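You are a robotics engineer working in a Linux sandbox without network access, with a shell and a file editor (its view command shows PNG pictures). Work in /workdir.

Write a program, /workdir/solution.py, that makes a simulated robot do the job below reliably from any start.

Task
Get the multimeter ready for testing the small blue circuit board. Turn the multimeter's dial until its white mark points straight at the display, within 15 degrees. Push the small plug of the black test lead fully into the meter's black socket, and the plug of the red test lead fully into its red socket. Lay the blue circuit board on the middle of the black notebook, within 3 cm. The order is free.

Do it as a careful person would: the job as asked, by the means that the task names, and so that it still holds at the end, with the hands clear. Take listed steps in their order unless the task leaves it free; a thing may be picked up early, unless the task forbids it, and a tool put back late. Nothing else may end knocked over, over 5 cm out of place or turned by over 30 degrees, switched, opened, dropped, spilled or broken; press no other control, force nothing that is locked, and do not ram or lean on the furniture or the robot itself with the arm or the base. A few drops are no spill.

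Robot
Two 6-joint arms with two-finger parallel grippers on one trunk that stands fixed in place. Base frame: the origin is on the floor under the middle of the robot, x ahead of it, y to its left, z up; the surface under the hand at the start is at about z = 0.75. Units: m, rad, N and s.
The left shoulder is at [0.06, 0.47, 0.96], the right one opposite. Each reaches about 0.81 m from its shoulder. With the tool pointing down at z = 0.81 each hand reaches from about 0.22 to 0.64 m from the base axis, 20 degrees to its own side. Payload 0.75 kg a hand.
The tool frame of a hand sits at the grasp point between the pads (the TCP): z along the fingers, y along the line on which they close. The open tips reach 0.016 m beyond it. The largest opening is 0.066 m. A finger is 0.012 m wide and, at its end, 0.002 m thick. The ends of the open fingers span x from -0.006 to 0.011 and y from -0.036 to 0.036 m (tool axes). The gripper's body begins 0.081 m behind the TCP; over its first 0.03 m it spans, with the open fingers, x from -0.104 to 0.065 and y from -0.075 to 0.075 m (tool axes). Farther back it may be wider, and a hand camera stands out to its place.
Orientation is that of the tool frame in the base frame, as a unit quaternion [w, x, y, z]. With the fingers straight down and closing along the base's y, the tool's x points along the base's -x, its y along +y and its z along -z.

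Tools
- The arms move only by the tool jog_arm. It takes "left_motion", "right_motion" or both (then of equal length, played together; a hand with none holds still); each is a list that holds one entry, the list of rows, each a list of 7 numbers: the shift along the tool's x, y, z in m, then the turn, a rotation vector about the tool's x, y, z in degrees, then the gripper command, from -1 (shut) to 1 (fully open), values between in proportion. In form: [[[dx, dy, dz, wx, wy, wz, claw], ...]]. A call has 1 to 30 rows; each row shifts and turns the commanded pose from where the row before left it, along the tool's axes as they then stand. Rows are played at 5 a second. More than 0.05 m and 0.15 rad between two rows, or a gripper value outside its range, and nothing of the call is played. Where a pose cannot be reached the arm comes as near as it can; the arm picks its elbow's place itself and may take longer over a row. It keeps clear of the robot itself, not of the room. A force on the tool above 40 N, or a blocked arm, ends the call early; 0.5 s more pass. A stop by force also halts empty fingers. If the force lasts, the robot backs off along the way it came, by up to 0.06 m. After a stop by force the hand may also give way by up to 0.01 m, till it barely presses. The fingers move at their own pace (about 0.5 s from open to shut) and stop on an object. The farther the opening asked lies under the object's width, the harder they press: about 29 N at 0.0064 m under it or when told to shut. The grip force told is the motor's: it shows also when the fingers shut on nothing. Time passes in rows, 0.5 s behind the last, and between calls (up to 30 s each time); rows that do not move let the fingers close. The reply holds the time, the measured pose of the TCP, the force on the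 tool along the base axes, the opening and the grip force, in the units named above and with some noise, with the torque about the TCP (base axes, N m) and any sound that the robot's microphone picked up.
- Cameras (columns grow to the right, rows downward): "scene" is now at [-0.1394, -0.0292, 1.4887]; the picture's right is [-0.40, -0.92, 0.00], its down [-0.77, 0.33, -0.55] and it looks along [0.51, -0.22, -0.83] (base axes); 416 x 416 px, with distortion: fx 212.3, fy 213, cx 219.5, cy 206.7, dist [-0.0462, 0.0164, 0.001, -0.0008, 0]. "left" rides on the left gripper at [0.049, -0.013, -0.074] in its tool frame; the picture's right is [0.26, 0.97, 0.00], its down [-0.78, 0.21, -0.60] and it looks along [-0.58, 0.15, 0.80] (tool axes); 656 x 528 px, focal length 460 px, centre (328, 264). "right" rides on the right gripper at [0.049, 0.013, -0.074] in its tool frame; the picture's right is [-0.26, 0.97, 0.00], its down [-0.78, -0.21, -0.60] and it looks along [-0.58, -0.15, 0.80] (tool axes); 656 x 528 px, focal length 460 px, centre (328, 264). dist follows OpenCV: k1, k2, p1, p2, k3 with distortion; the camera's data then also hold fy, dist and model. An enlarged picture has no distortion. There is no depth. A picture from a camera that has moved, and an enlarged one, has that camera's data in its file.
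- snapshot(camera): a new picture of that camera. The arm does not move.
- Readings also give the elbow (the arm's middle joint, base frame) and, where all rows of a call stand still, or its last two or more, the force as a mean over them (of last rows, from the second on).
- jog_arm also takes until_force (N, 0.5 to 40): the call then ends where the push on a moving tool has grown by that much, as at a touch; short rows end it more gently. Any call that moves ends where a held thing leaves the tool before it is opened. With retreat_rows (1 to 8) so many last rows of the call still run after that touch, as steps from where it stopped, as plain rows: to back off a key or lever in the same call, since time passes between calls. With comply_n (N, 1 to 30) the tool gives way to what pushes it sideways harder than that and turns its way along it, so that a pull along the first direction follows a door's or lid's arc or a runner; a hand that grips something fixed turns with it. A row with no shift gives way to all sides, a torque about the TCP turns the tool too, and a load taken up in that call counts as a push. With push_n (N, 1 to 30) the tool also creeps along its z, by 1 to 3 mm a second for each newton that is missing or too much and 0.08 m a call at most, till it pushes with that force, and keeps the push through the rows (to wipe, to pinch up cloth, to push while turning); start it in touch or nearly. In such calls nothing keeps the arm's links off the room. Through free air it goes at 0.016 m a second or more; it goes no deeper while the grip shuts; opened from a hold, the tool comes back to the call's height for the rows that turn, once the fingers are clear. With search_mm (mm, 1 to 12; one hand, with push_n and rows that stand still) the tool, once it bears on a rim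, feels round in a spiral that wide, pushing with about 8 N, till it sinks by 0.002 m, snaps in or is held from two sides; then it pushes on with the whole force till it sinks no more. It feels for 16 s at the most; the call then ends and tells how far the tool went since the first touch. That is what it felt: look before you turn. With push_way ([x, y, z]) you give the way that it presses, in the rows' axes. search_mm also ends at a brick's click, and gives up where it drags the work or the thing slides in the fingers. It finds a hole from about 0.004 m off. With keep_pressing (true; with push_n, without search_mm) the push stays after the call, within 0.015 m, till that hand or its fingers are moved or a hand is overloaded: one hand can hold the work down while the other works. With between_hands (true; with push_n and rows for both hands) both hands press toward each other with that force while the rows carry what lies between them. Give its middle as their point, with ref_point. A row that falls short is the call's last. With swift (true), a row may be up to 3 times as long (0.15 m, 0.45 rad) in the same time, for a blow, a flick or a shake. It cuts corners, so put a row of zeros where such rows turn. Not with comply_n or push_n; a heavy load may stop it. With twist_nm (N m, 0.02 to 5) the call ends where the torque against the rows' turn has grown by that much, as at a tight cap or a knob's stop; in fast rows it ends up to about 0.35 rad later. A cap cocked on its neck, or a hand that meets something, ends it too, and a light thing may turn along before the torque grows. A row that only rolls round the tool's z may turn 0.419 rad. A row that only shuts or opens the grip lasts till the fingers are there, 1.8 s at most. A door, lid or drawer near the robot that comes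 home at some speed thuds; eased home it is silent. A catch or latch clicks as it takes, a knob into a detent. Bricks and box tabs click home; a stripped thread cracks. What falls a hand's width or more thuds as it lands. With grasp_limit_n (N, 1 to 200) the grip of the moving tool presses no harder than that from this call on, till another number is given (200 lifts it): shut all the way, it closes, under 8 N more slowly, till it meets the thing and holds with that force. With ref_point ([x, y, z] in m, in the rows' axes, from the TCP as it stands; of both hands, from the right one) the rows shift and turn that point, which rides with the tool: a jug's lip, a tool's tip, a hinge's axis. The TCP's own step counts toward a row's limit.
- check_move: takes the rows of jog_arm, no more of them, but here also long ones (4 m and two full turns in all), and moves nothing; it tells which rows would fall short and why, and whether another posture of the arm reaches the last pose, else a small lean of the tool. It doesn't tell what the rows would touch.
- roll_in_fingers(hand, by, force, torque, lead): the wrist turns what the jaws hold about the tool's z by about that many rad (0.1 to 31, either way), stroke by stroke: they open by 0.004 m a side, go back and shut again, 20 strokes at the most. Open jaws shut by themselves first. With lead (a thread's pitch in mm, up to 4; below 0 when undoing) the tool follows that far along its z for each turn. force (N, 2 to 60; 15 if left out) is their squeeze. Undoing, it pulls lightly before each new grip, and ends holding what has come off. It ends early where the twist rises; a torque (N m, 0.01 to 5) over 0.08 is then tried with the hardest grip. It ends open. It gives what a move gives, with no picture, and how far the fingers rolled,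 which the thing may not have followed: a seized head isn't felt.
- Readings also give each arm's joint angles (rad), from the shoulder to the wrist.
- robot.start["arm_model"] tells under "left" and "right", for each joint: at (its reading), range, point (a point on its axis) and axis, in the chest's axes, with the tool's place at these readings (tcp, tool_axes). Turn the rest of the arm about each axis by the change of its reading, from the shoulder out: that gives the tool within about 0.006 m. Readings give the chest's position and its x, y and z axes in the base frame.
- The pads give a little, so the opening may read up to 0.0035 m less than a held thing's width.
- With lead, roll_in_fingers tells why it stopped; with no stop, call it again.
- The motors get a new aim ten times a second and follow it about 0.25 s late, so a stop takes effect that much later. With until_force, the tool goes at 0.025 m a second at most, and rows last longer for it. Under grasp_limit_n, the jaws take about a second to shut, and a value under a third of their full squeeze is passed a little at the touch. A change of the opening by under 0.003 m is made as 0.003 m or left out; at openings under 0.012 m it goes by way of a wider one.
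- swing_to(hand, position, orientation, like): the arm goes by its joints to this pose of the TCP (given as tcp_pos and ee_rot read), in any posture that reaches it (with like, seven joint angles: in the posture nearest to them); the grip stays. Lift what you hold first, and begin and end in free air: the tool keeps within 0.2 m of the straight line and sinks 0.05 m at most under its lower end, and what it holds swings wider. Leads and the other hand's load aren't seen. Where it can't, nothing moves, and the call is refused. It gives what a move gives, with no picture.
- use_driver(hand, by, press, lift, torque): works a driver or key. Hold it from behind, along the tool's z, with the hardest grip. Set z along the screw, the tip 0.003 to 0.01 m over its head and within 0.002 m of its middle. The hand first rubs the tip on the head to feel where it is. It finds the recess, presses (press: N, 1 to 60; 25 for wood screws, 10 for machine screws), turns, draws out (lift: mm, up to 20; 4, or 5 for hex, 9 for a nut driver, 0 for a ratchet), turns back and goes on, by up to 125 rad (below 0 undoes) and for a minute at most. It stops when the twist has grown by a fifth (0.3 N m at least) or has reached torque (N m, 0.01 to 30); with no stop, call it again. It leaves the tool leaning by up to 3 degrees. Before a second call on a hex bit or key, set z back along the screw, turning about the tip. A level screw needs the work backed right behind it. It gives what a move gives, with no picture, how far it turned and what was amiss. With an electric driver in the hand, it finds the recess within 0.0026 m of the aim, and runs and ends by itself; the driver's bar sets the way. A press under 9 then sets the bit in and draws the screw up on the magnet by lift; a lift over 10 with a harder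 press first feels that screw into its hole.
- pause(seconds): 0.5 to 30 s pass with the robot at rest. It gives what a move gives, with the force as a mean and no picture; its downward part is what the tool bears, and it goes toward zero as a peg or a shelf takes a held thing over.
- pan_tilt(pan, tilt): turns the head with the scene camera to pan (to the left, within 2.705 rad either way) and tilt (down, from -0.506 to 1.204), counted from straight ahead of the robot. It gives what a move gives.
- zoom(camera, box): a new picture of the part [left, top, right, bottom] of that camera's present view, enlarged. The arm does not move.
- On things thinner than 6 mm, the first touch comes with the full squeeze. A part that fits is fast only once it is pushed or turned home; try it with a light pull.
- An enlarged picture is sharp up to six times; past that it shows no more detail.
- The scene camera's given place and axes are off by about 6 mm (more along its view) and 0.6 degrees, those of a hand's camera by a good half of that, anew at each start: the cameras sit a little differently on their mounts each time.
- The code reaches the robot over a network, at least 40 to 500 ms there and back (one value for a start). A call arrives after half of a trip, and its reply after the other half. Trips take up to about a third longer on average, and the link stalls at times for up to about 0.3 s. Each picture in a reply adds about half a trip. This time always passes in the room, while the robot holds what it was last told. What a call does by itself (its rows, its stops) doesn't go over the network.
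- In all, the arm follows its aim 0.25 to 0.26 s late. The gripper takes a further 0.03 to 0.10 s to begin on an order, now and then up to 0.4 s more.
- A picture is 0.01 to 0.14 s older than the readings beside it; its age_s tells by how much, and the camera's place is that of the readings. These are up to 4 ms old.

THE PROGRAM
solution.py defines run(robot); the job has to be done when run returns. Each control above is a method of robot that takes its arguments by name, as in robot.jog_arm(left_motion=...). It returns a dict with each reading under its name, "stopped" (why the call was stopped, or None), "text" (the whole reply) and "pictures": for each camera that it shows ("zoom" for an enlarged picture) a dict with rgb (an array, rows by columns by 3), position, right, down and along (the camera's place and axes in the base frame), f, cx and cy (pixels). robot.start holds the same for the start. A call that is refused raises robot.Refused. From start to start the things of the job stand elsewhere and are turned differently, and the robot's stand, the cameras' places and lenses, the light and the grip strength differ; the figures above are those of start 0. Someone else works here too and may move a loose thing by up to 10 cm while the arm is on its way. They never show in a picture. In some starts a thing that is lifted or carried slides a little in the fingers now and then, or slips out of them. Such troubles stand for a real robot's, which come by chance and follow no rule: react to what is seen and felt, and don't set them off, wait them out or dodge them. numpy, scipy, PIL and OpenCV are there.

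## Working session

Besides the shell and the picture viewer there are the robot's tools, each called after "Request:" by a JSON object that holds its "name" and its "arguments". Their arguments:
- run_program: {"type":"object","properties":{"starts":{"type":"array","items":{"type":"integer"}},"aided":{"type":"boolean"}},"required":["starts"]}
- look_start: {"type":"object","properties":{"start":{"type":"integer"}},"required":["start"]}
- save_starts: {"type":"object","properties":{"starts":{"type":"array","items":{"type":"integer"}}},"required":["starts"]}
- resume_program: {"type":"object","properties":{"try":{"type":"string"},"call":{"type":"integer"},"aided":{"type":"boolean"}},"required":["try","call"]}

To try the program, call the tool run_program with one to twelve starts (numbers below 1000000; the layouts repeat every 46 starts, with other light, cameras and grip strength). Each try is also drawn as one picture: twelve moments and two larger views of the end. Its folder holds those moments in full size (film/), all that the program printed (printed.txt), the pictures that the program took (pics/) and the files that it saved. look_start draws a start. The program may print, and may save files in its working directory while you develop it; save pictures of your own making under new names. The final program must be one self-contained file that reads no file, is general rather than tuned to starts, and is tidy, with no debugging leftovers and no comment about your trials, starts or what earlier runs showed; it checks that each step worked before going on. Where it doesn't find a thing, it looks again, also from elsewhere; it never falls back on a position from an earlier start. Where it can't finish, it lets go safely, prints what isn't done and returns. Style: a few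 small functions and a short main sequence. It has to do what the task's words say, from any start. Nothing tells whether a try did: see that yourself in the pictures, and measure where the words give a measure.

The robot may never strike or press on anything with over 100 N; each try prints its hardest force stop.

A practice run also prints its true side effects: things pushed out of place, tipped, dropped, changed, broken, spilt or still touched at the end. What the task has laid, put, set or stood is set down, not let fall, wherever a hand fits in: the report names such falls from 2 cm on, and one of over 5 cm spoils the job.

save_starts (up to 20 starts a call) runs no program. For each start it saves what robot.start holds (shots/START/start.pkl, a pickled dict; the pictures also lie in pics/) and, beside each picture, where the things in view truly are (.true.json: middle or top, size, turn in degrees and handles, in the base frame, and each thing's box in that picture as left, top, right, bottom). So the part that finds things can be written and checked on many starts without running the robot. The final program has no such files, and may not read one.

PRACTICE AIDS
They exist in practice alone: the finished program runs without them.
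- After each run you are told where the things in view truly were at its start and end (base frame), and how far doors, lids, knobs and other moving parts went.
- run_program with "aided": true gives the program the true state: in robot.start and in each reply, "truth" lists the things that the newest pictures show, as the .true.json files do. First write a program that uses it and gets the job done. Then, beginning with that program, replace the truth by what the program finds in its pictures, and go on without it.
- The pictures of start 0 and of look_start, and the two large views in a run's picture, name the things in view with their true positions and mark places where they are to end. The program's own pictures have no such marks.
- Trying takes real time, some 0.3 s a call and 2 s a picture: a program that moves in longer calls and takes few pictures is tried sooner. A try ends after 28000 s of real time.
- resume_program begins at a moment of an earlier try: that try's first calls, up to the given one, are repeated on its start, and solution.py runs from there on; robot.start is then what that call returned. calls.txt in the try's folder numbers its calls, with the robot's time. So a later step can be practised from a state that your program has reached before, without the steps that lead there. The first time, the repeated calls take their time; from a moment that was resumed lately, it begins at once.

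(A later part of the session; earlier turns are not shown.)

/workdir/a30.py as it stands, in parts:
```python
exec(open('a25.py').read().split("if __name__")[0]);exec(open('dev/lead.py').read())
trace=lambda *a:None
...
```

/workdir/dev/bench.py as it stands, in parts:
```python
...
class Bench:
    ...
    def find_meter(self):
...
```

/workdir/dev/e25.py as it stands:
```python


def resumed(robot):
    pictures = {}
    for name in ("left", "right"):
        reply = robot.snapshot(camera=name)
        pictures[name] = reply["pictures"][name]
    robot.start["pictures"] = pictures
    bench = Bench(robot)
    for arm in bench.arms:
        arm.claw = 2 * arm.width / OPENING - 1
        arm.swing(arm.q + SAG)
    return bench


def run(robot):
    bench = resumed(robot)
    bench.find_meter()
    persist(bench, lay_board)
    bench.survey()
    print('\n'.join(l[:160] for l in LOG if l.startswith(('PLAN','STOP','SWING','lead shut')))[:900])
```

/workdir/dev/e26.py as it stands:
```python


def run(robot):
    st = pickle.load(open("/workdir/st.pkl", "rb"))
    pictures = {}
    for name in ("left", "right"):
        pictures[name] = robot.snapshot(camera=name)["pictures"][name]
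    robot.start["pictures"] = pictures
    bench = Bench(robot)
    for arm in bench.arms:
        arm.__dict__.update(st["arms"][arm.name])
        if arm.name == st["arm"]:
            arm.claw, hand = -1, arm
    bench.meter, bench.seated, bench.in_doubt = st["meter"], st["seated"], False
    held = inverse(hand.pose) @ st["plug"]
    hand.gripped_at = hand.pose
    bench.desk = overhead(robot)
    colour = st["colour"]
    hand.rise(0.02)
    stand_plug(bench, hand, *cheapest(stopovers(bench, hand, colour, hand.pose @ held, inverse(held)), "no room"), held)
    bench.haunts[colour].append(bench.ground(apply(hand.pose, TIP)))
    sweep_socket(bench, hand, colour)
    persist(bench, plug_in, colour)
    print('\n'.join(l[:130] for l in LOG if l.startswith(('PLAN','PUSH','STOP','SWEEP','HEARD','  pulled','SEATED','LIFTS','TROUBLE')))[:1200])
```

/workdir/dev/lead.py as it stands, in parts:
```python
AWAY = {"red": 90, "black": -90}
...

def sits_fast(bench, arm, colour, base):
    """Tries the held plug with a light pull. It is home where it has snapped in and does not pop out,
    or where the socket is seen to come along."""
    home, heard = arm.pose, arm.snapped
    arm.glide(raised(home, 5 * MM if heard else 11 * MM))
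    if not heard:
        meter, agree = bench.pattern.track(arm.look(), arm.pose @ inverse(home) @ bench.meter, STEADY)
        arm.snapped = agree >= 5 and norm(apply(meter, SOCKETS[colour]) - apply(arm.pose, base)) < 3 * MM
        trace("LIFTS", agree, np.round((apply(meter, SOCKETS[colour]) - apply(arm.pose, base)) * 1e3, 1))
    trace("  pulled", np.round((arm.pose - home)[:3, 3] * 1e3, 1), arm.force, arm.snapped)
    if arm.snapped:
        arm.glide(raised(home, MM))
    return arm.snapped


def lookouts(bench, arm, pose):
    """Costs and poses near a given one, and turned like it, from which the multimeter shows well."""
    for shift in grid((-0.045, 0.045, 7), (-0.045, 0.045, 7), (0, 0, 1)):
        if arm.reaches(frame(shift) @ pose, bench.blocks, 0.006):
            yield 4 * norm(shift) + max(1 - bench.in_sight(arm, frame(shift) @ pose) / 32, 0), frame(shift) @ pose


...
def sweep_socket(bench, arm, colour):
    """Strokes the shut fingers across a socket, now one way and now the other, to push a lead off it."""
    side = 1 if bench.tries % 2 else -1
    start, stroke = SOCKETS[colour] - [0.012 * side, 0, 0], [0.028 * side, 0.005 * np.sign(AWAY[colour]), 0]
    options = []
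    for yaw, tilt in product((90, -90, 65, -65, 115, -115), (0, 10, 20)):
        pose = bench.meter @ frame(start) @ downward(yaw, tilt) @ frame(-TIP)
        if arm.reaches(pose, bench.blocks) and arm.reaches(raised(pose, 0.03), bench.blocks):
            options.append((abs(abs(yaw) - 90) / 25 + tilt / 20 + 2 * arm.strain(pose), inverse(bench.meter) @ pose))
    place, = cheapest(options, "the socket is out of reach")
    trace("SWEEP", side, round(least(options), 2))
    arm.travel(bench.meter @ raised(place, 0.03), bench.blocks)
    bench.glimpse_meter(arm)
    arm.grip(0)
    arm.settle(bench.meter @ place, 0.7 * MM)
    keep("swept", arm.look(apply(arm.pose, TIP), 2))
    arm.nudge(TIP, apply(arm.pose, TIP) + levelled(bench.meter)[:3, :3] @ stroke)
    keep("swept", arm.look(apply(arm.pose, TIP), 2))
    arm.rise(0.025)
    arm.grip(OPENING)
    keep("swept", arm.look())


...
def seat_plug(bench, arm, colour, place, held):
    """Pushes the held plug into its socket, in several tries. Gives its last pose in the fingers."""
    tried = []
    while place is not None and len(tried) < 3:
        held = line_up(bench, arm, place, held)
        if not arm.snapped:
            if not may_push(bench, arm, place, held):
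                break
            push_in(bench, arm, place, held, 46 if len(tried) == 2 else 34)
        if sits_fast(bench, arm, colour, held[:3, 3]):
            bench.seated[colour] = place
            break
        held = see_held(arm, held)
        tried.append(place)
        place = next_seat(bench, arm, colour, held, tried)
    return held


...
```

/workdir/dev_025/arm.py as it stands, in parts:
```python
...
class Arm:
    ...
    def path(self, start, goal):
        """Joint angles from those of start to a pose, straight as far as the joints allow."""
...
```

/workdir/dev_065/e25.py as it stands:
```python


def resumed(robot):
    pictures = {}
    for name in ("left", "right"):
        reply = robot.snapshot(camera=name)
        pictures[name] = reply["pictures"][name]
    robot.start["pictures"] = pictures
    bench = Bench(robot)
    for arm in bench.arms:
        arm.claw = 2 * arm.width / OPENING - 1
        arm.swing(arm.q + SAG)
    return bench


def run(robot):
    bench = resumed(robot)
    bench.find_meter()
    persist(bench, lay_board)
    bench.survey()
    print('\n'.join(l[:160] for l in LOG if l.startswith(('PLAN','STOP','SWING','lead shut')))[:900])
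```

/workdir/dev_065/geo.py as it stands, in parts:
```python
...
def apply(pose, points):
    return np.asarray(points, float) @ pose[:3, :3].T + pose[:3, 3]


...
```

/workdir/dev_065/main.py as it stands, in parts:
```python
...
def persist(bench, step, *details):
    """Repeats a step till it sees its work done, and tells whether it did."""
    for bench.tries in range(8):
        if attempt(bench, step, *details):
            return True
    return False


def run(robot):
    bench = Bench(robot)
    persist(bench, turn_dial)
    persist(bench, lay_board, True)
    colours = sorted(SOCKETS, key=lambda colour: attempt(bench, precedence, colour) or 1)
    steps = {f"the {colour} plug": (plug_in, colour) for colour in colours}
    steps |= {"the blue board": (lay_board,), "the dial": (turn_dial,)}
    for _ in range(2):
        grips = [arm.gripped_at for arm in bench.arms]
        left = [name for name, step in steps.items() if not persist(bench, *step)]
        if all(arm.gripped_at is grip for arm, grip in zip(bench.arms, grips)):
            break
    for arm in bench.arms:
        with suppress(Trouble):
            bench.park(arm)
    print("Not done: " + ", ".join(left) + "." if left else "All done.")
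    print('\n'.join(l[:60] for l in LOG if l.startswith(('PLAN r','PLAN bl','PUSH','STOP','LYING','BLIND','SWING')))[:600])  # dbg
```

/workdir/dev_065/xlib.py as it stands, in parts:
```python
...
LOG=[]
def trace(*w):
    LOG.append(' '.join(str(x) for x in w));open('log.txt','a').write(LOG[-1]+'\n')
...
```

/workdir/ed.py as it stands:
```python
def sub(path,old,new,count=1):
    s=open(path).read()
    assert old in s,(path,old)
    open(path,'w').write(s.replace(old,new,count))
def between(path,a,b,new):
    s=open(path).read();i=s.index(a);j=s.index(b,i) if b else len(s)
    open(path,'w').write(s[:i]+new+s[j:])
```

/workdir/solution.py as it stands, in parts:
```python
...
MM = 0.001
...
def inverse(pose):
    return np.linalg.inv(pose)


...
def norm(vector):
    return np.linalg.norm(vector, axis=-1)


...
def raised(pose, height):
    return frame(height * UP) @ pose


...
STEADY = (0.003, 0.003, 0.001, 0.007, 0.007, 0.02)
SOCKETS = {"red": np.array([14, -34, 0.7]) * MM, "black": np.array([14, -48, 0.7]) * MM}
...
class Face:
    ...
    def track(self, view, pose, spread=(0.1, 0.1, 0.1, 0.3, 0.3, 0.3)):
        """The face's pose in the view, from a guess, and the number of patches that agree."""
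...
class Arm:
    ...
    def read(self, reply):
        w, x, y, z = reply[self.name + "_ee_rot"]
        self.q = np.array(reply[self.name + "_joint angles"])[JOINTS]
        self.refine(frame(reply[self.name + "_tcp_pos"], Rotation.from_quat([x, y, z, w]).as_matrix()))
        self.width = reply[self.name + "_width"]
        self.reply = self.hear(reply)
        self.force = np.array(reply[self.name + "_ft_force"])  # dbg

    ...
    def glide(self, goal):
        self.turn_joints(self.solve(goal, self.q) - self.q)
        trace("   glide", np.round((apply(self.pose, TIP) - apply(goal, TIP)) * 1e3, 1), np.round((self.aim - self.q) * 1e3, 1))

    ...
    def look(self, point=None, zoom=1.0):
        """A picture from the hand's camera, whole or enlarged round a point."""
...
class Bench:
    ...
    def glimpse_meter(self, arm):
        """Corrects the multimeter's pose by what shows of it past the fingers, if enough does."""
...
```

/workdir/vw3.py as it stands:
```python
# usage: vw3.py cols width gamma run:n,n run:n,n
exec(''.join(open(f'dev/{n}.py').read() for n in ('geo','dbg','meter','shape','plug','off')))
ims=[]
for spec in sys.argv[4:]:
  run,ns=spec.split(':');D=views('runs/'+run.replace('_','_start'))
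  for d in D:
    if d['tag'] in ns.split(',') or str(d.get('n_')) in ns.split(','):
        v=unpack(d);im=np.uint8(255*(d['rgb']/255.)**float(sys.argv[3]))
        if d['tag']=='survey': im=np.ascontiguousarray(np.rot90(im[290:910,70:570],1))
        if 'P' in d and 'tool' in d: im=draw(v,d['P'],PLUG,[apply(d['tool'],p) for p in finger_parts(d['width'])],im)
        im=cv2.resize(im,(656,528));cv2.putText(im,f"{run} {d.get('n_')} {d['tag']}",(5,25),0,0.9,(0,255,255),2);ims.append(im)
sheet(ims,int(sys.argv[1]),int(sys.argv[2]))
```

View /workdir/pics/m.png

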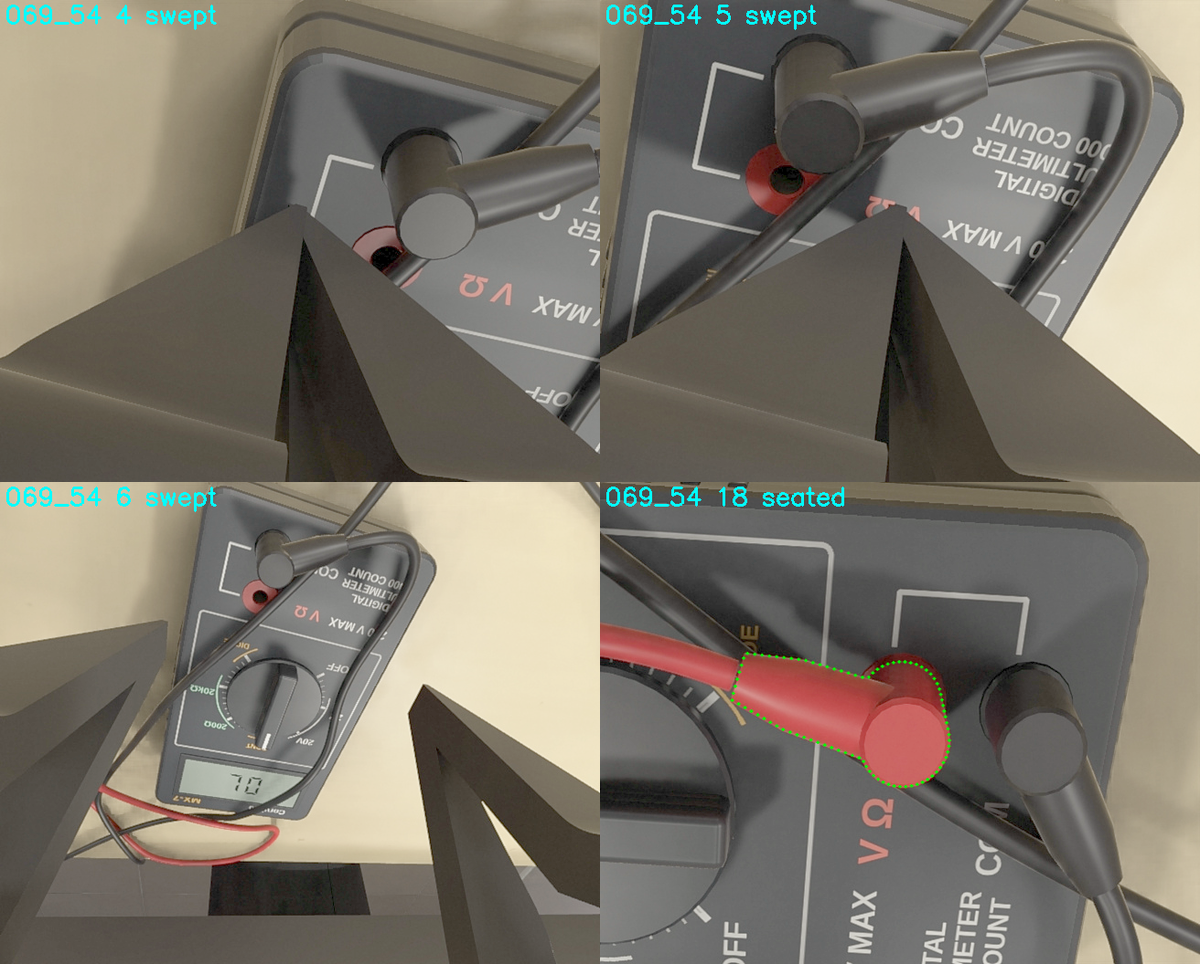

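```bash
cd /workdir && cat > /tmp/ed4.py <<'EOF'
import sys; sys.path.insert(0,'/workdir')
from ed import *
sub('dev/lead.py','start, stroke = SOCKETS[colour] - [0.012 * side, 0, 0], [0.028 * side, 0.005 * np.sign(AWAY[colour]), 0]','start, stroke = SOCKETS[colour] - [0.012 * side, 0, MM], [0.028 * side, 0.005 * np.sign(AWAY[colour]), -0.6 * MM]')
sub('dev/e26.py','    persist(bench, plug_in, colour)\n','')
EOF
python3 /tmp/ed4.py && ./mk.sh xlib.py main.py e26.py && python3 -c "import ast;ast.parse(open('solution.py').read())"
```

```text
(no output)
```

Request:
{"name": "resume_program", "arguments": {"try": "062_start54", "call": 156, "aided": true}}

```text
start 54: the program ran to its end; ended at 327 s after 28 calls; force stops 0; side effects: none; picture: runs/070_start54/film.png
truly, at the start (base frame, m): range dial middle [0.352, 0.066, 0.78], turned to 45.0 degrees (shut 0.0, open 270.0); test lead plug middle [0.384, -0.009, 0.757], turned 13.0 degrees; multimeter middle [0.348, 0.067, 0.763], turned 82.0 degrees; salvaged circuit board middle [0.291, -0.024, 0.754], turned -119.0 degrees; notebook middle [0.574, 0.005, 0.756], turned 92.0 degrees; test probe middle [0.398, 0.29, 0.755], turned -90.0 degrees; test lead middle [0.291, 0.249, 0.741]; test probe middle [0.342, -0.16, 0.755], turned -89.0 degrees; small battery middle [0.511, 0.296, 0.759], turned -87.0 degrees; spare circuit board middle [0.42, -0.14, 0.754], turned -90.0 degrees; small battery middle [0.529, 0.238, 0.759], turned -78.0 degrees; test lead middle [0.26, 0.084, 0.752]; small battery middle [0.545, 0.295, 0.759], turned -91.0 degrees; case screw middle [0.552, 0.157, 0.756], turned 50.0 degrees; battery tray middle [0.56, 0.27, 0.758], turned -88.0 degrees;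 small battery middle [0.574, 0.239, 0.759], turned -98.0 degrees
truly, at the end (base frame, m): range dial middle [0.351, 0.068, 0.78], turned to 135.0 degrees (shut 0.0, open 270.0); test lead plug middle [0.403, 0.07, 0.784], turned 114.0 degrees; multimeter middle [0.347, 0.068, 0.763], turned 82.0 degrees; salvaged circuit board middle [0.564, 0.009, 0.767], turned -44.0 degrees; notebook middle [0.573, 0.005, 0.756], turned 92.0 degrees; test lead middle [0.313, 0.087, 0.766]; test probe middle [0.373, -0.092, 0.755], turned -130.0 degrees; test lead middle [0.309, 0.237, 0.755]; case screw middle [0.552, 0.157, 0.756], turned 50.0 degrees; spare circuit board middle [0.42, -0.14, 0.754], turned -90.0 degrees; screw tray middle [0.575, 0.15, 0.756], turned -94.0 degrees; small battery middle [0.529, 0.238, 0.759], turned -78.0 degrees; case screw middle [0.594, 0.144, 0.756], turned -10.0 degrees; test probe middle [0.398, 0.29, 0.755], turned -90.0 degrees; small battery middle [0.574, 0.239, 0.759], turned -98.0 degrees; steel parts dish middle [0.35, -0.38, 0.771], turned -90.0 degrees
truly, parts that move: range dial turns from 0 (shut) to 270 (open) degrees: 45 at the start, 45 to 135 on the way, 135 at the end
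SWEEP -1 0.0
```

```bash
cd /workdir && python3 vw3.py 3 600 0.5 070_54:swept; grep -A12 "^SWEEP" runs/070_start54/log.txt | cut -c1-110
```

```text
SWEEP -1 0.0
  travel left 0.81 [389.5  93.4 821.5] yaw -6.3 z [ 0.005  0.012 -1.   ]
glimpse 36 28 [ 0.2  0.2  0.  -0.1 -0.  -0. ]
keep 3 sight
   glide [-1.6  0.7 -2.2] [ -1.8   3.2  15.    2.3 -10.5  -5.1]
   nudge [ 1.6 -0.7  2.2] [-0.1 -0.6 -0.8] [ -2.3 -35.2  15.6   1.6  -8.2   0.3]
keep 4 swept
   nudge [ -8.1 -27.3  -0.6] [1.  1.7 1.9] [ -1.2 -33.7  13.2   3.6 -11.3  -2.7]
keep 5 swept
keep 6 swept
```

View /workdir/pics/m.png

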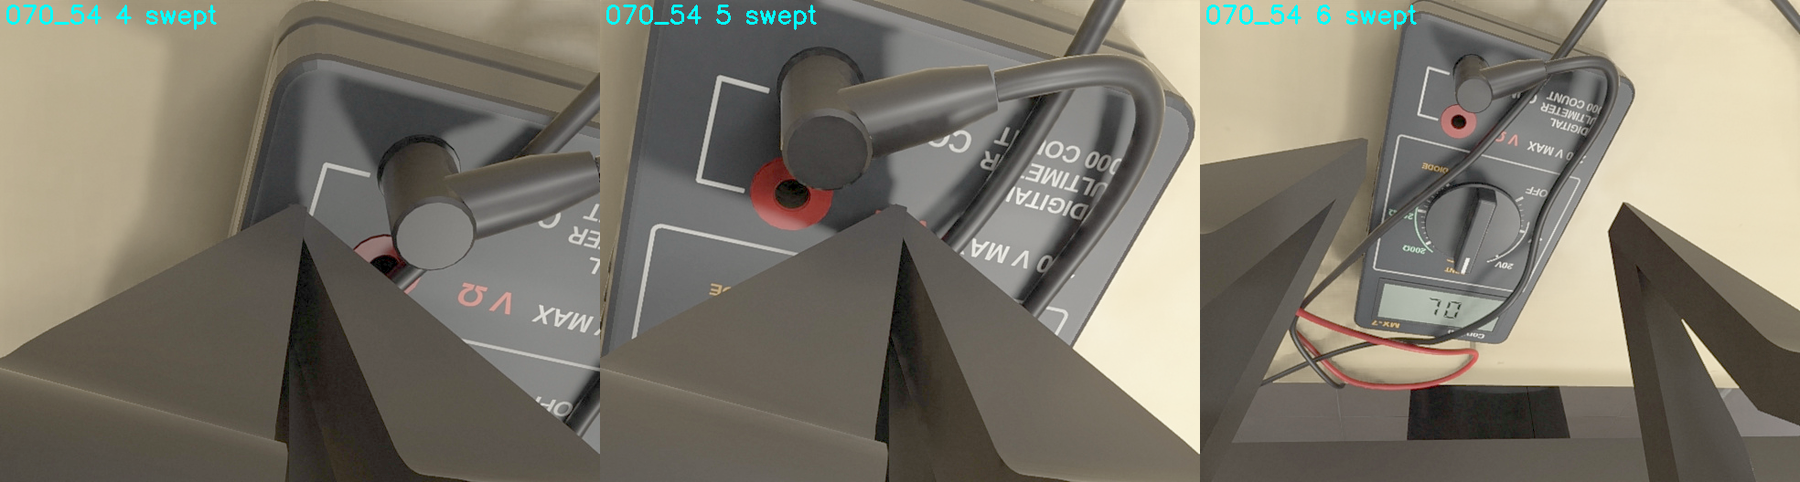

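```bash
cd /workdir && tail -2 runs/069_start54/calls.txt; python3 - <<'EOF'
s=open('dev/e25.py').read()
s=s[:s.index('def run(')]+'''def run(robot):
    bench = resumed(robot)
    bench.find_meter()
    for colour in SOCKETS:
        bench.haunts[colour].append(apply(bench.meter, SOCKETS[colour]))
        persist(bench, plug_in, colour)
    print('\\n'.join(l[:130] for l in LOG if l.startswith(('PLAN','PUSH','STOP','SWEEP','HEARD','  pulled','SEATED','LIFTS','TROUBLE')))[:1200])
'''
open('dev/e27.py','w').write(s)
EOF
./mk.sh xlib.py main.py e27.py; grep -nE "^PLAN|TROUBLE|^guess|^see plug|PUSH|SEATED|STOPOVER|keep .* (plug|survey)" runs/065_start54/log.txt | cut -c1-90 | sed -n 1,70p
```

```text
225 397.1 s snapshot
226 397.4 s zoom
3:keep 1 survey
43:keep 9 survey
49:PLAN leads 2 0.018 False -0.0035
50:PLAN board left 0.044 0.034 [290.4 -29.1 767.5] yaw 64.0 z [-0.113 -0.233 -0.966] [569.
57:PLAN slide [13. 17.  0.] True
69:keep 15 survey
72:keep 16 survey
73:guess 0.74 [262.2  83.3 750. ] yaw 160.0 z [0. 0. 1.]
75:see plug red 0.58 [252.8  85.6 750.4] yaw 156.6 z [-0.03  -0.009  1.   ] -1
76:see plug red 0.58 [253.1  85.3 750.4] yaw 156.7 z [-0.056  0.017  0.998] 0
77:see plug red 0.32 [243.   76.3 754.7] yaw 130.2 z [0.723 0.587 0.363] 69
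78:see plug red 0.5 [252.2  80.8 765.8] yaw 155.1 z [-0.001  0.394 -0.919] 159
79:keep 17 plug
80:guess 0.63 [409.  267.3 750. ] yaw -100.0 z [0. 0. 1.]
82:see plug red 0.51 [395.  278.7 750.2] yaw 83.8 z [-0.088  0.028  0.996] -5
83:see plug red 0.51 [402.7 279.  752.3] yaw 100.2 z [-0.601  0.006  0.799] -36
84:see plug red 0.31 [385.3 278.6 755.3] yaw 93.2 z [0.951 0.042 0.307] 72
85:see plug red 0.59 [393.3 295.9 764.3] yaw 85.7 z [ 0.286 -0.018 -0.958] 163
86:keep 18 plug
87:guess 0.54 [409.  325.2 750. ] yaw 100.0 z [0. 0. 1.]
89:guess 0.68 [253.1  87.2 750. ] yaw 160.0 z [0. 0. 1.]
90:guess 0.45 [234.9  97.6 750. ] yaw -40.0 z [0. 0. 1.]
91:guess 0.39 [208.1 103.4 750. ] yaw -20.0 z [0. 0. 1.]
93:guess 0.66 [252.7  86.9 750. ] yaw 160.0 z [0. 0. 1.]
94:guess 0.47 [197.6 161.2 750. ] yaw 160.0 z [0. 0. 1.]
95:guess 0.42 [195.3 145.2 750. ] yaw -80.0 z [0. 0. 1.]
97:guess 0.66 [254.4  86.9 750. ] yaw 160.0 z [0. 0. 1.]
98:guess 0.48 [394.3 282.2 750. ] yaw -100.0 z [0. 0. 1.]
99:guess 0.48 [391.9 302.9 750. ] yaw 100.0 z [0. 0. 1.]
101:guess 0.57 [395.  279.7 750. ] yaw -100.0 z [0. 0. 1.]
103:see plug red 0.54 [395.5 279.2 749.5] yaw 80.1 z [-0.13   0.089  0.987] -8
104:see plug red 0.55 [402.3 279.7 753.1] yaw 98.8 z [-0.595  0.066  0.801] -35
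105:see plug red 0.35 [408.6 296.8 754.4] yaw 91.1 z [-1.   -0.02 -0.02] -91
106:see plug red 0.63 [392.3 280.6 766.4] yaw 85.6 z [ 0.356  0.052 -0.933] 159
107:keep 19 plug
108:guess 0.45 [393.3 307.8 750. ] yaw -100.0 z [0. 0. 1.]
109:guess 0.38 [190.6 343.1 750. ] yaw 80.0 z [0. 0. 1.]
130:guess 0.75 [248.6  82.5 750. ] yaw 160.0 z [0. 0. 1.]
133:see plug red 0.75 [251.6  83.5 750.9] yaw 156.5 z [ 0.007 -0.009  1.   ] 0
134:see plug red 0.58 [249.9  77.  751.9] yaw 153.7 z [0.241 0.584 0.775] 39
135:see plug red 0.46 [250.1  75.8 752.4] yaw 154.5 z [0.28  0.756 0.591] 53
136:see plug red 0.87 [250.5  83.2 767.2] yaw 152.9 z [ 0.274  0.077 -0.959] 169
137:keep 24 plug
138:guess 0.4 [199.   74.3 750. ] yaw -80.0 z [0. 0. 1.]
139:guess 0.4 [200.5 304.  750. ] yaw 180.0 z [0. 0. 1.]
142:guess 0.77 [247.8  82.2 750. ] yaw 160.0 z [0. 0. 1.]
143:guess 0.49 [ 192.3 -155.7  750. ] yaw 80.0 z [0. 0. 1.]
144:guess 0.44 [ 195.7 -121.4  750. ] yaw 100.0 z [0. 0. 1.]
146:guess 0.72 [247.   81.5 750. ] yaw -100.0 z [0. 0. 1.]
147:guess 0.48 [ 193.7 -189.4  750. ] yaw 100.0 z [0. 0. 1.]
148:guess 0.41 [ 192.5 -141.9  750. ] yaw 80.0 z [0. 0. 1.]
150:guess 0.41 [ 190.3 -243.3  750. ] yaw -80.0 z [0. 0. 1.]
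151:guess 0.34 [ 190.7 -324.8  750. ] yaw -80.0 z [0. 0. 1.]
152:guess 0.33 [399.8  98.9 750. ] yaw -120.0 z [0. 0. 1.]
153:TROUBLE the red plug was not found 
155:keep 25 survey
157:keep 26 survey
158:guess 0.71 [387.1  -9.  750. ] yaw 0.0 z [0. 0. 1.]
160:see plug black 1.56 [387.2 -10.1 752.6] yaw -168.1 z [-0.175 -0.097  0.98 ] -3
161:keep 27 plug
163:see plug black 1.81 [386.9 -11.7 751.9] yaw -167.4 z [-0.178 -0.089  0.98 ] -3
164:keep 28 plug
165:PLAN black 1.25 left flip 0 tilt 12 swing -60
168:see plug black 1.66 [396.4  -0.9 752.2] yaw -165.6 z [-0.184 -0.119  0.976] -4
169:keep 29 plug
171:see plug black 2.05 [396.5  -1.  751.6] yaw -165.6 z [-0.184 -0.118  0.976] -4
172:keep 30 plug
207:PUSH left 0.107 14 True
213:SEATED black 1.42 [-0.2 -0.   0.2  0.  -0.2  1.2]
216:keep 40 survey
```

Request:
{"name": "resume_program", "arguments": {"try": "069_start54", "call": 226, "aided": true}}

```text
start 54: the program ran to its end; ended at 853 s after 200 calls; force stops 0; side effects: none; picture: runs/071_start54/film.png
truly, at the start (base frame, m): range dial middle [0.352, 0.066, 0.78], turned to 45.0 degrees (shut 0.0, open 270.0); test lead plug middle [0.384, -0.009, 0.757], turned 13.0 degrees; multimeter middle [0.348, 0.067, 0.763], turned 82.0 degrees; salvaged circuit board middle [0.291, -0.024, 0.754], turned -119.0 degrees; notebook middle [0.574, 0.005, 0.756], turned 92.0 degrees; test probe middle [0.398, 0.29, 0.755], turned -90.0 degrees; test lead middle [0.291, 0.249, 0.741]; test probe middle [0.342, -0.16, 0.755], turned -89.0 degrees; small battery middle [0.511, 0.296, 0.759], turned -87.0 degrees; spare circuit board middle [0.42, -0.14, 0.754], turned -90.0 degrees; small battery middle [0.529, 0.238, 0.759], turned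 -78.0 degrees; test lead middle [0.26, 0.084, 0.752]; small battery middle [0.545, 0.295, 0.759], turned -91.0 degrees; case screw middle [0.552, 0.157, 0.756], turned 50.0 degrees; battery tray middle [0.56, 0.27, 0.758], turned -88.0 degrees; small battery middle [0.574, 0.239, 0.759], turned -98.0 degrees
truly, at the end (base frame, m): range dial middle [0.343, 0.06, 0.78], turned to 135.0 degrees (shut 0.0, open 270.0); test lead plug middle [0.393, 0.047, 0.784], turned 98.0 degrees; multimeter middle [0.339, 0.061, 0.763], turned 66.0 degrees; test lead plug middle [0.375, 0.062, 0.784], turned -38.0 degrees; salvaged circuit board middle [0.564, 0.009, 0.767], turned -44.0 degrees; notebook middle [0.573, 0.005, 0.756], turned 92.0 degrees; test lead middle [0.303, 0.052, 0.763]; test probe middle [0.375, -0.098, 0.755], turned -99.0 degrees; test lead middle [0.301, 0.209, 0.757]; case screw middle [0.552, 0.157, 0.756], turned 50.0 degrees; case screw middle [0.566, 0.147, 0.756], turned -50.0 degrees; spare circuit board middle [0.42, -0.14, 0.754], turned -90.0 degrees; screw tray middle [0.575, 0.15, 0.756], turned -94.0 degrees; case screw middle [0.579, 0.156, 0.756], turned 5.0 degrees; case screw middle [0.594, 0.144, 0.756], turned -10.0 degrees; small battery middle [0.529, 0.238, 0.759], turned -78.0 degrees
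truly, parts that move: range dial turns from 0 (shut) to 270 (open) degrees: 45 at the start, 45 to 135 on the way, 135 at the end
Trouble: the black plug is out of reach.
Trouble: the black plug is out of reach.
Trouble: the black plug is out of reach.
Trouble: the black plug is out of reach.
Trouble: the black plug is out of reach.
Trouble: something is in the right hand's way.
Trouble: the plug is not in the fingers.
Trouble: the plug is not in the fingers.
PLAN again red
PUSH left 0.048 42 False
LIFTS 23 [ 0.2 -0.2  2.2]
  pulled [-2.9  2.2  4.9] [ 5.5 -6.  -8.1] True
SEATED red 1.56 [-0.  -0.1  1.  -0.   0.3 -0.3]
TROUBLE the black plug is out of reach 
TROUBLE the black plug is out of reach 
TROUBLE the black plug is out of reach 
TROUBLE the black plug is out of reach 
TROUBLE the black plug is out of reach 
PLAN again black
PUSH right 0.011 10 False
LIFTS 19 [-2.3  5.6 -0.5]
  pulled [-4.9 -2.5 -2.1] [-3.6 -4.8 -7. ] False
STOPOVER
TROUBLE something is in the right hand's way 
PLAN again black
TROUBLE the plug is not in the fingers 
PLAN again black
TROUBLE the plug is not in the fingers
```

```bash
cd /workdir && grep -nE "^PLAN|TROUBLE|^see plug|PUSH|SEATED|STOPOVER|keep .* (plug)" runs/065_start54/log.txt | awk -F: '$1>216' | cut -c1-90 | awk '/see plug/{if($4>b){b=$4;l=$0};next} /keep/{print l, $0;b=0;next} {print}' | head -30; python3 vw3.py 3 600 0.7 065_54:15,17,24
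```

```text
220:see plug red 0.71 [253.8  84.6 753.3] yaw 156.6 z [-0.098  0.016  0.995] -1 223:keep 41 plug
229:see plug red 0.62 [391.9 272.  764.1] yaw -88.6 z [ 0.493  0.099 -0.864] -150 230:keep 42 plug
253:see plug red 0.69 [253.   85.6 752.2] yaw 157.1 z [-0.061 -0.029  0.998] -3 257:keep 43 plug
261:see plug red 0.33 [193.7 363.5 751.7] yaw 81.6 z [-0.123  0.476  0.871] -11 264:keep 44 plug
279:TROUBLE the red plug was not found 
286:see plug red 0.59 [252.4  85.5 750.8] yaw 156.9 z [-0.036 -0.009  0.999] -1 290:keep 47 plug
296:see plug red 0.56 [393.2 295.5 764.4] yaw 87.7 z [ 0.309  0.054 -0.949] 162 297:keep 48 plug
317:see plug red 0.58 [392.4 310.3 765. ] yaw -93.4 z [ 0.359 -0.019 -0.933] -159 318:keep 49 plug
329:see plug red 0.78 [247.1  82.1 763.6] yaw 148.1 z [ 0.358  0.289 -0.888] 154 330:keep 50 plug
346:TROUBLE the red plug was not found 
356:see plug red 0.84 [248.   82.2 763.3] yaw 150.9 z [ 0.431  0.212 -0.877] 157 357:keep 53 plug
358:PLAN red 0.34 left flip 0 tilt 2 swing 0
360:see plug red 0.99 [255.9  84.6 750.9] yaw 156.5 z [-0.01  -0.007  1.   ] -1 361:keep 54 plug
363:see plug red 1.2 [255.7  84.5 750.9] yaw 156.6 z [-0.013 -0.008  1.   ] -1 364:keep 55 plug
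395:PUSH left 0.072 14 True
401:SEATED red 1.64 [-0.1 -0.3  0.4  0.1  1.   0.1]
414:SEATED black 1.33 [-0.1  0.2  0.3  0.  -0.3  0.1]
419:SEATED red 1.49 [ 0.  -0.3  0.8 -0.   0.4 -0.4]
```

View /workdir/pics/m.png

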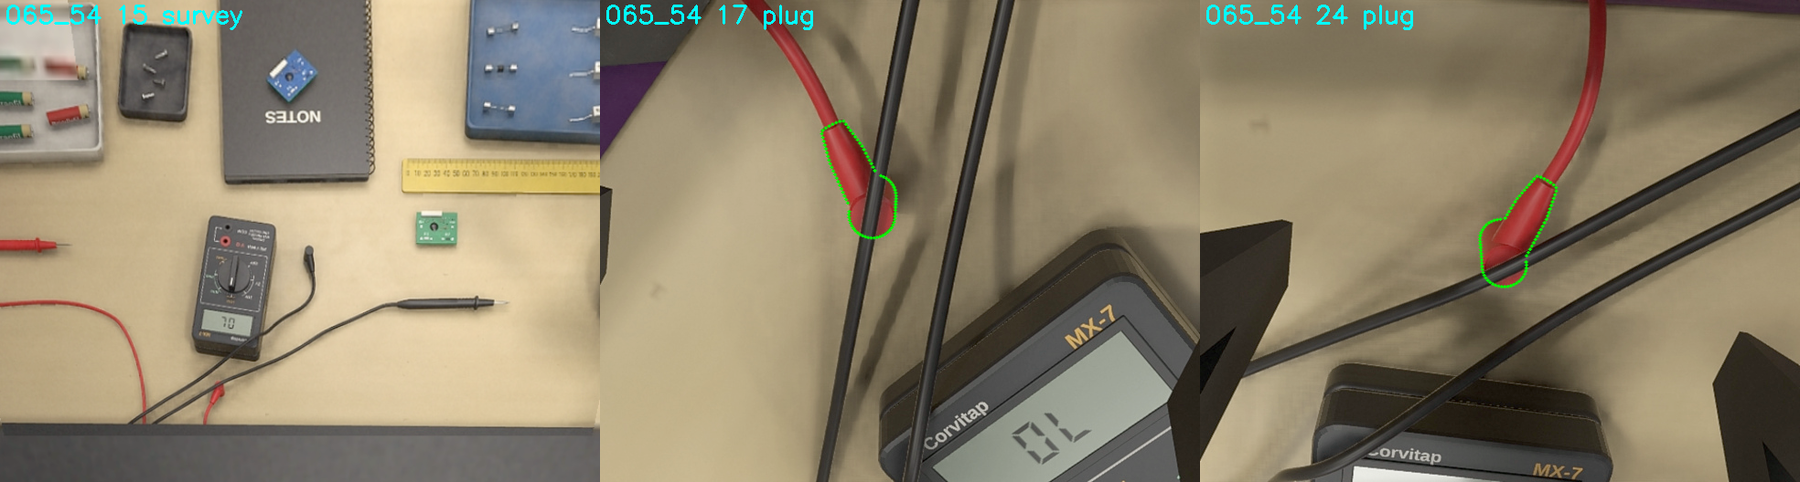

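```bash
cd /workdir && for r in 049_start56 050_start29 052_start75; do echo == $r; grep -E "^PLAN|TROUBLE|PUSH|SEATED|STOPOVER|HEARD.*(snap|pop)|LIFTS|^see plug" runs/$r/log.txt | grep -B7 -A6 "PLAN again" | cut -c1-100; done; echo; grep -h "^SEATED" runs/05[2-9]*/log.txt runs/06*/log.txt | awk '{print int($3*5)/5}' | sort -n | uniq -c; grep -A40 "PLAN again black" runs/071_start54/log.txt | grep -v ^keep | sed -n 1,30p | cut -c1-130
```

```text
== 049_start56
PLAN black 2.07 left flip 0 tilt 32 swing -60
see plug black 0.78 [437.  -20.7 781.2] yaw -79.3 z [0.022 0.33  0.944] -5
see plug black 0.8 [444.7 -28.8 782.5] yaw -76.5 z [-0.235  0.448  0.863] 7
TROUBLE a place is out of the left arm's reach 
see plug black 0.94 [489.    1.  778.5] yaw 138.5 z [-0.385  0.015  0.923] -14
see plug black 0.99 [489.4   0.2 777.4] yaw 76.4 z [-0.384  0.068  0.921] -23
see plug black 0.69 [461.3   2.9 779.3] yaw -176.0 z [-0.101  0.932  0.349] 69
PLAN again black
see plug black 0.27 [474.1   9.3 776.8] yaw 133.8 z [-0.343  0.315  0.885] -2
TROUBLE the black plug is not where it was seen 
see plug black 0.59 [486.3 -18.4 777.7] yaw -163.7 z [0.038 0.073 0.997] 3
see plug black 0.74 [467.4  17.  776.3] yaw -4.0 z [0.005 0.016 1.   ] -1
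see plug black 0.61 [473.7  -7.3 782.4] yaw -86.8 z [-0.958 -0.023  0.285] 73
see plug black 0.93 [454.  -13.8 775.2] yaw 97.4 z [ 0.214 -0.021  0.977] 12
== 050_start29
see plug black 0.27 [446.7 211.4 750.7] yaw 101.5 z [-0.132 -0.127  0.983] -9
see plug black 0.21 [470.2 211.8 752.3] yaw -1.4 z [ 0.175 -0.221  0.959] 13
see plug black 0.21 [472.8 222.  755.8] yaw -10.5 z [-0.192 -0.974  0.117] 83
TROUBLE the black plug was not found 
see plug black 0.87 [259.9  51.5 781.1] yaw 10.3 z [-0.303 -0.084  0.949] 2
see plug black 0.77 [264.   53.5 778.2] yaw -69.9 z [-0.504 -0.182  0.844] 32
see plug black 0.74 [259.1  61.9 780.1] yaw 130.2 z [0.689 0.575 0.44 ] 64
PLAN again black
see plug black 0.48 [277.8  55.  779.6] yaw 34.6 z [-0.379 -0.214  0.9  ] -2
TROUBLE the black plug is not where it was seen 
see plug black 0.65 [271.9  40.9 775.5] yaw 38.1 z [-0.039 -0.139  0.99 ] 5
see plug black 0.75 [257.8  49.1 779.3] yaw -59.2 z [0.666 0.231 0.709] -44
see plug black 0.87 [274.   46.8 775.6] yaw 130.2 z [-0.735 -0.626  0.262] -75
see plug black 0.29 [ 355.3 -252.4  750.1] yaw -98.0 z [ 0.149 -0.105  0.983] -9
--
TROUBLE the black plug is not where it was seen 
see plug black 0.41 [ 353.4 -263.7  749.9] yaw -83.9 z [-0.29  -0.091  0.953] 17
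see plug black 0.36 [ 341.3 -272.   752. ] yaw 97.5 z [0.656 0.077 0.751] 41
see plug black 0.34 [ 340.5 -272.8  754. ] yaw 101.0 z [0.92  0.154 0.359] 69
see plug black 0.95 [261.9  51.3 781.6] yaw 7.3 z [-0.095  0.012  0.995] -1
see plug black 0.72 [269.6  51.9 779.4] yaw -79.6 z [-0.649 -0.027  0.761] 40
see plug black 0.68 [262.6  62.5 779.3] yaw 128.3 z [0.749 0.617 0.242] 76
PLAN again black
see plug black 0.85 [258.7  52.  782.2] yaw -4.7 z [-0.433 -0.18   0.883] 12
see plug black 0.4 [253.6  52.1 782.6] yaw 6.7 z [-0.623 -0.108  0.775] 2
TROUBLE the black plug is not where it was seen 
see plug black 0.7 [268.9  47.7 777.6] yaw 30.3 z [ 0.073 -0.298  0.952] 17
see plug black 0.7 [260.3  48.7 780.8] yaw 152.3 z [0.347 0.58  0.737] 42
see plug black 0.67 [266.3  58.8 779.4] yaw 129.5 z [-0.704 -0.625  0.337] -70
== 052_start75
see plug black 0.45 [339.2 127.6 780. ] yaw -139.5 z [ 0.627 -0.687  0.369] -68
see plug black 0.46 [331.3 111.6 775.7] yaw -130.4 z [-0.005  0.103  0.995] 4
see plug black 0.56 [358.6 138.5 778.1] yaw -148.2 z [ 0.154 -0.297  0.942] -19
see plug black 0.44 [335.8 125.7 778. ] yaw -134.7 z [ 0.589 -0.619  0.52 ] -59
see plug black 1.15 [336.6  36.1 778.8] yaw -120.3 z [-0.035 -0.055  0.998] 0
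see plug black 1.15 [336.7  36.2 778.9] yaw -120.3 z [-0.034 -0.057  0.998] 0
see plug black 0.73 [357.3  67.2 780.7] yaw -48.1 z [-0.716 -0.671  0.191] 79
PLAN again black
see plug black 1.29 [336.   35.8 777.6] yaw -121.0 z [-0.007 -0.011  1.   ] 0
see plug black 1.52 [335.8  36.  777.1] yaw -121.0 z [ 0.    -0.009  1.   ] 0
PUSH left 0.093 38 False
SEATED black 1.43 [-0.2 -0.2  0.9 -0.2 -0.1 -0.4]
see plug red 1.51 [361.2 183.1 750.5] yaw 5.7 z [ 0.011 -0.003  1.   ] 0
PLAN red 0.21 left flip 180 tilt 12 swing 15

      4 0
      5 0.2
      4 1
     14 1.2
     33 1.4
     26 1.6
      9 1.8
PLAN again black
  travel left 0.81 [ 250.  320. 1000.] yaw 135.0 z [ 0. -0. -1.]
  travel right 0.81 [318.1  77.9 861.8] yaw 133.6 z [ 0.199  0.373 -0.906]
sight 35 [344.8  85.7 780. ] yaw 77.6 z [ 0.014 -0.042  0.999]
offsets [ -6.4   2.5   1.3 -25.9  26.8 -13.7  -5.    2.3 -12.7] [0.2]
  travel right 0.81 [380.6  52.8 860.8] yaw -8.4 z [ 0.082  0.153 -0.985]
sight 41 [354.7  70.3 774.9] yaw 78.5 z [ 0.001 -0.01   1.   ]
offsets [ -3.   -6.   14.1 -25.1  29.   -8.8  -9.2   2.9 -13.8] [3.7 3.4]
  travel right 0.81 [346.5  14.2 841.8] yaw -60.5 z [ 0.199  0.373 -0.906]
sight 28 [348.6  66.2 774.8] yaw 78.2 z [-0.001 -0.     1.   ]
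offsets [ -0.2   3.5  -5.8 -28.6  39.9   0.7  -8.4   2.4 -19.7] [4.8 2.3 2.2]
  travel right 0.81 [322.7  39.1 853.8] yaw -118.1 z [ 0.082  0.153 -0.985]
sight 30 [346.4  69.7 776. ] yaw 77.9 z [0.001 0.008 1.   ]
offsets [ -1.8   4.4  -6.9 -28.1  38.4  -6.6  -8.9   2.7 -14.9] [5.8 4.2 1.9 2.5]
mount right [-2.2 -1.1 -4.5] [0.86 0.86 0.86 0.86 0.86]
offsets [ -2.7  12.9  -7.5 -26.2  30.9 -15.   -8.3   2.7  -8.4] [1.6 1.1 1.  1.1]
  travel right 0.81 [411.9  61.5 826.5] yaw -68.8 z [-0.195  0.504 -0.842]
see plug black 1.99 [401.3  72.2 776.9] yaw -69.5 z [-0.019  0.008  1.   ] 1
   glide [-3.6 -4.  -8.6] [  3.3 -35.  -12.3   0.8   4.9  -0.3]
   nudge [3.6 4.  8.6] [-1.9 -1.8 -7.5] [  2.5 -46.4 -12.8   2.7   3.3   4.5]
   nudge [1.9 1.8 7.5] [-1.1 -0.9 -7.1] [  2.2 -42.3 -12.4   1.6   5.7  -0.1]
   nudge [1.1 0.9 7.1] [-2.5 -1.8 -6.7] [  1.7 -40.7 -12.8   1.4   0.2  -3.7]
   nudge [2.5 1.8 6.7] [-0.8 -1.6 -6.7] [  1.7 -40.7 -13.2   3.8   0.9  -2.3]
see plug black 2.16 [401.   71.6 776.8] yaw -69.6 z [-0.016  0.009  1.   ] 1
   glide [-0.4 -3.8 -7.7] [  6.8   0.7 -14.2   0.7   2.3  -7.2]
   nudge [0.4 3.8 7.7] [-1.6  1.2 -2.6] [  3.2 -42.8  -2.5   3.9  -2.7  -6.8]
   nudge [ 1.6 -1.2  2.6] [-1.6 -0.7 -5.3] [  2.5 -38.6  -9.4   0.2   3.5  -1.7]
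   nudge [1.6 0.7 5.3] [-1.7 -2.1 -5.8] [  1.6 -46.9  -8.8   6.1  -1.7 -12.2]
   nudge [1.7 2.1 5.8] [-0.5 -0.4 -5.1] [  1.5 -41.5  -9.    4.1   2.8  -5.6]
plug shut None [402.3  65.8 793.1] yaw -69.7 z [-0.18   0.484 -0.856] [15.3 16.6  0.3] [-0.24, -0.02, 0.14] 0.0055 32.4 []
```

```bash
cd /workdir && cat > /tmp/ed5.py <<'EOF'
import sys; sys.path.insert(0,'/workdir')
from ed import *
between('dev/lead.py','def sits_fast(','def lookouts(','''def draws_socket(bench, arm, colour):
    """Pulls the held plug up a little and tells whether its socket is seen to come along."""
    bench.glimpse_meter(arm)
    carried = inverse(arm.pose) @ bench.meter
    arm.glide(raised(arm.pose, 11 * MM))
    meter, agree = bench.pattern.track(arm.look(), arm.pose @ carried, STEADY)
    trace("LIFTS", agree, np.round(apply(meter - arm.pose @ carried, SOCKETS[colour]) * 1e3, 1))
    return agree >= 5 and norm(apply(meter, SOCKETS[colour]) - apply(arm.pose @ carried, SOCKETS[colour])) < 3 * MM


def sits_fast(bench, arm, colour):
    """Tries the held plug with a light pull, at which one that has pinched a lead pops out again."""
    home = arm.pose
    if arm.snapped:
        arm.glide(raised(home, 5 * MM))
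    else:
        arm.snapped = draws_socket(bench, arm, colour)
    trace("  pulled", np.round((arm.pose - home)[:3, 3] * 1e3, 1), arm.force, arm.snapped)
    if arm.snapped:
        arm.glide(raised(home, MM))
    return arm.snapped


''')
s=open('dev/lead.py').read().replace('sits_fast(bench, arm, colour, held[:3, 3])','sits_fast(bench, arm, colour)');open('dev/lead.py','w').write(s)
EOF
python3 /tmp/ed5.py && ./mk.sh xlib.py main.py && python3 -c "import ast;ast.parse(open('solution.py').read())"
```

```text
(no output)
```

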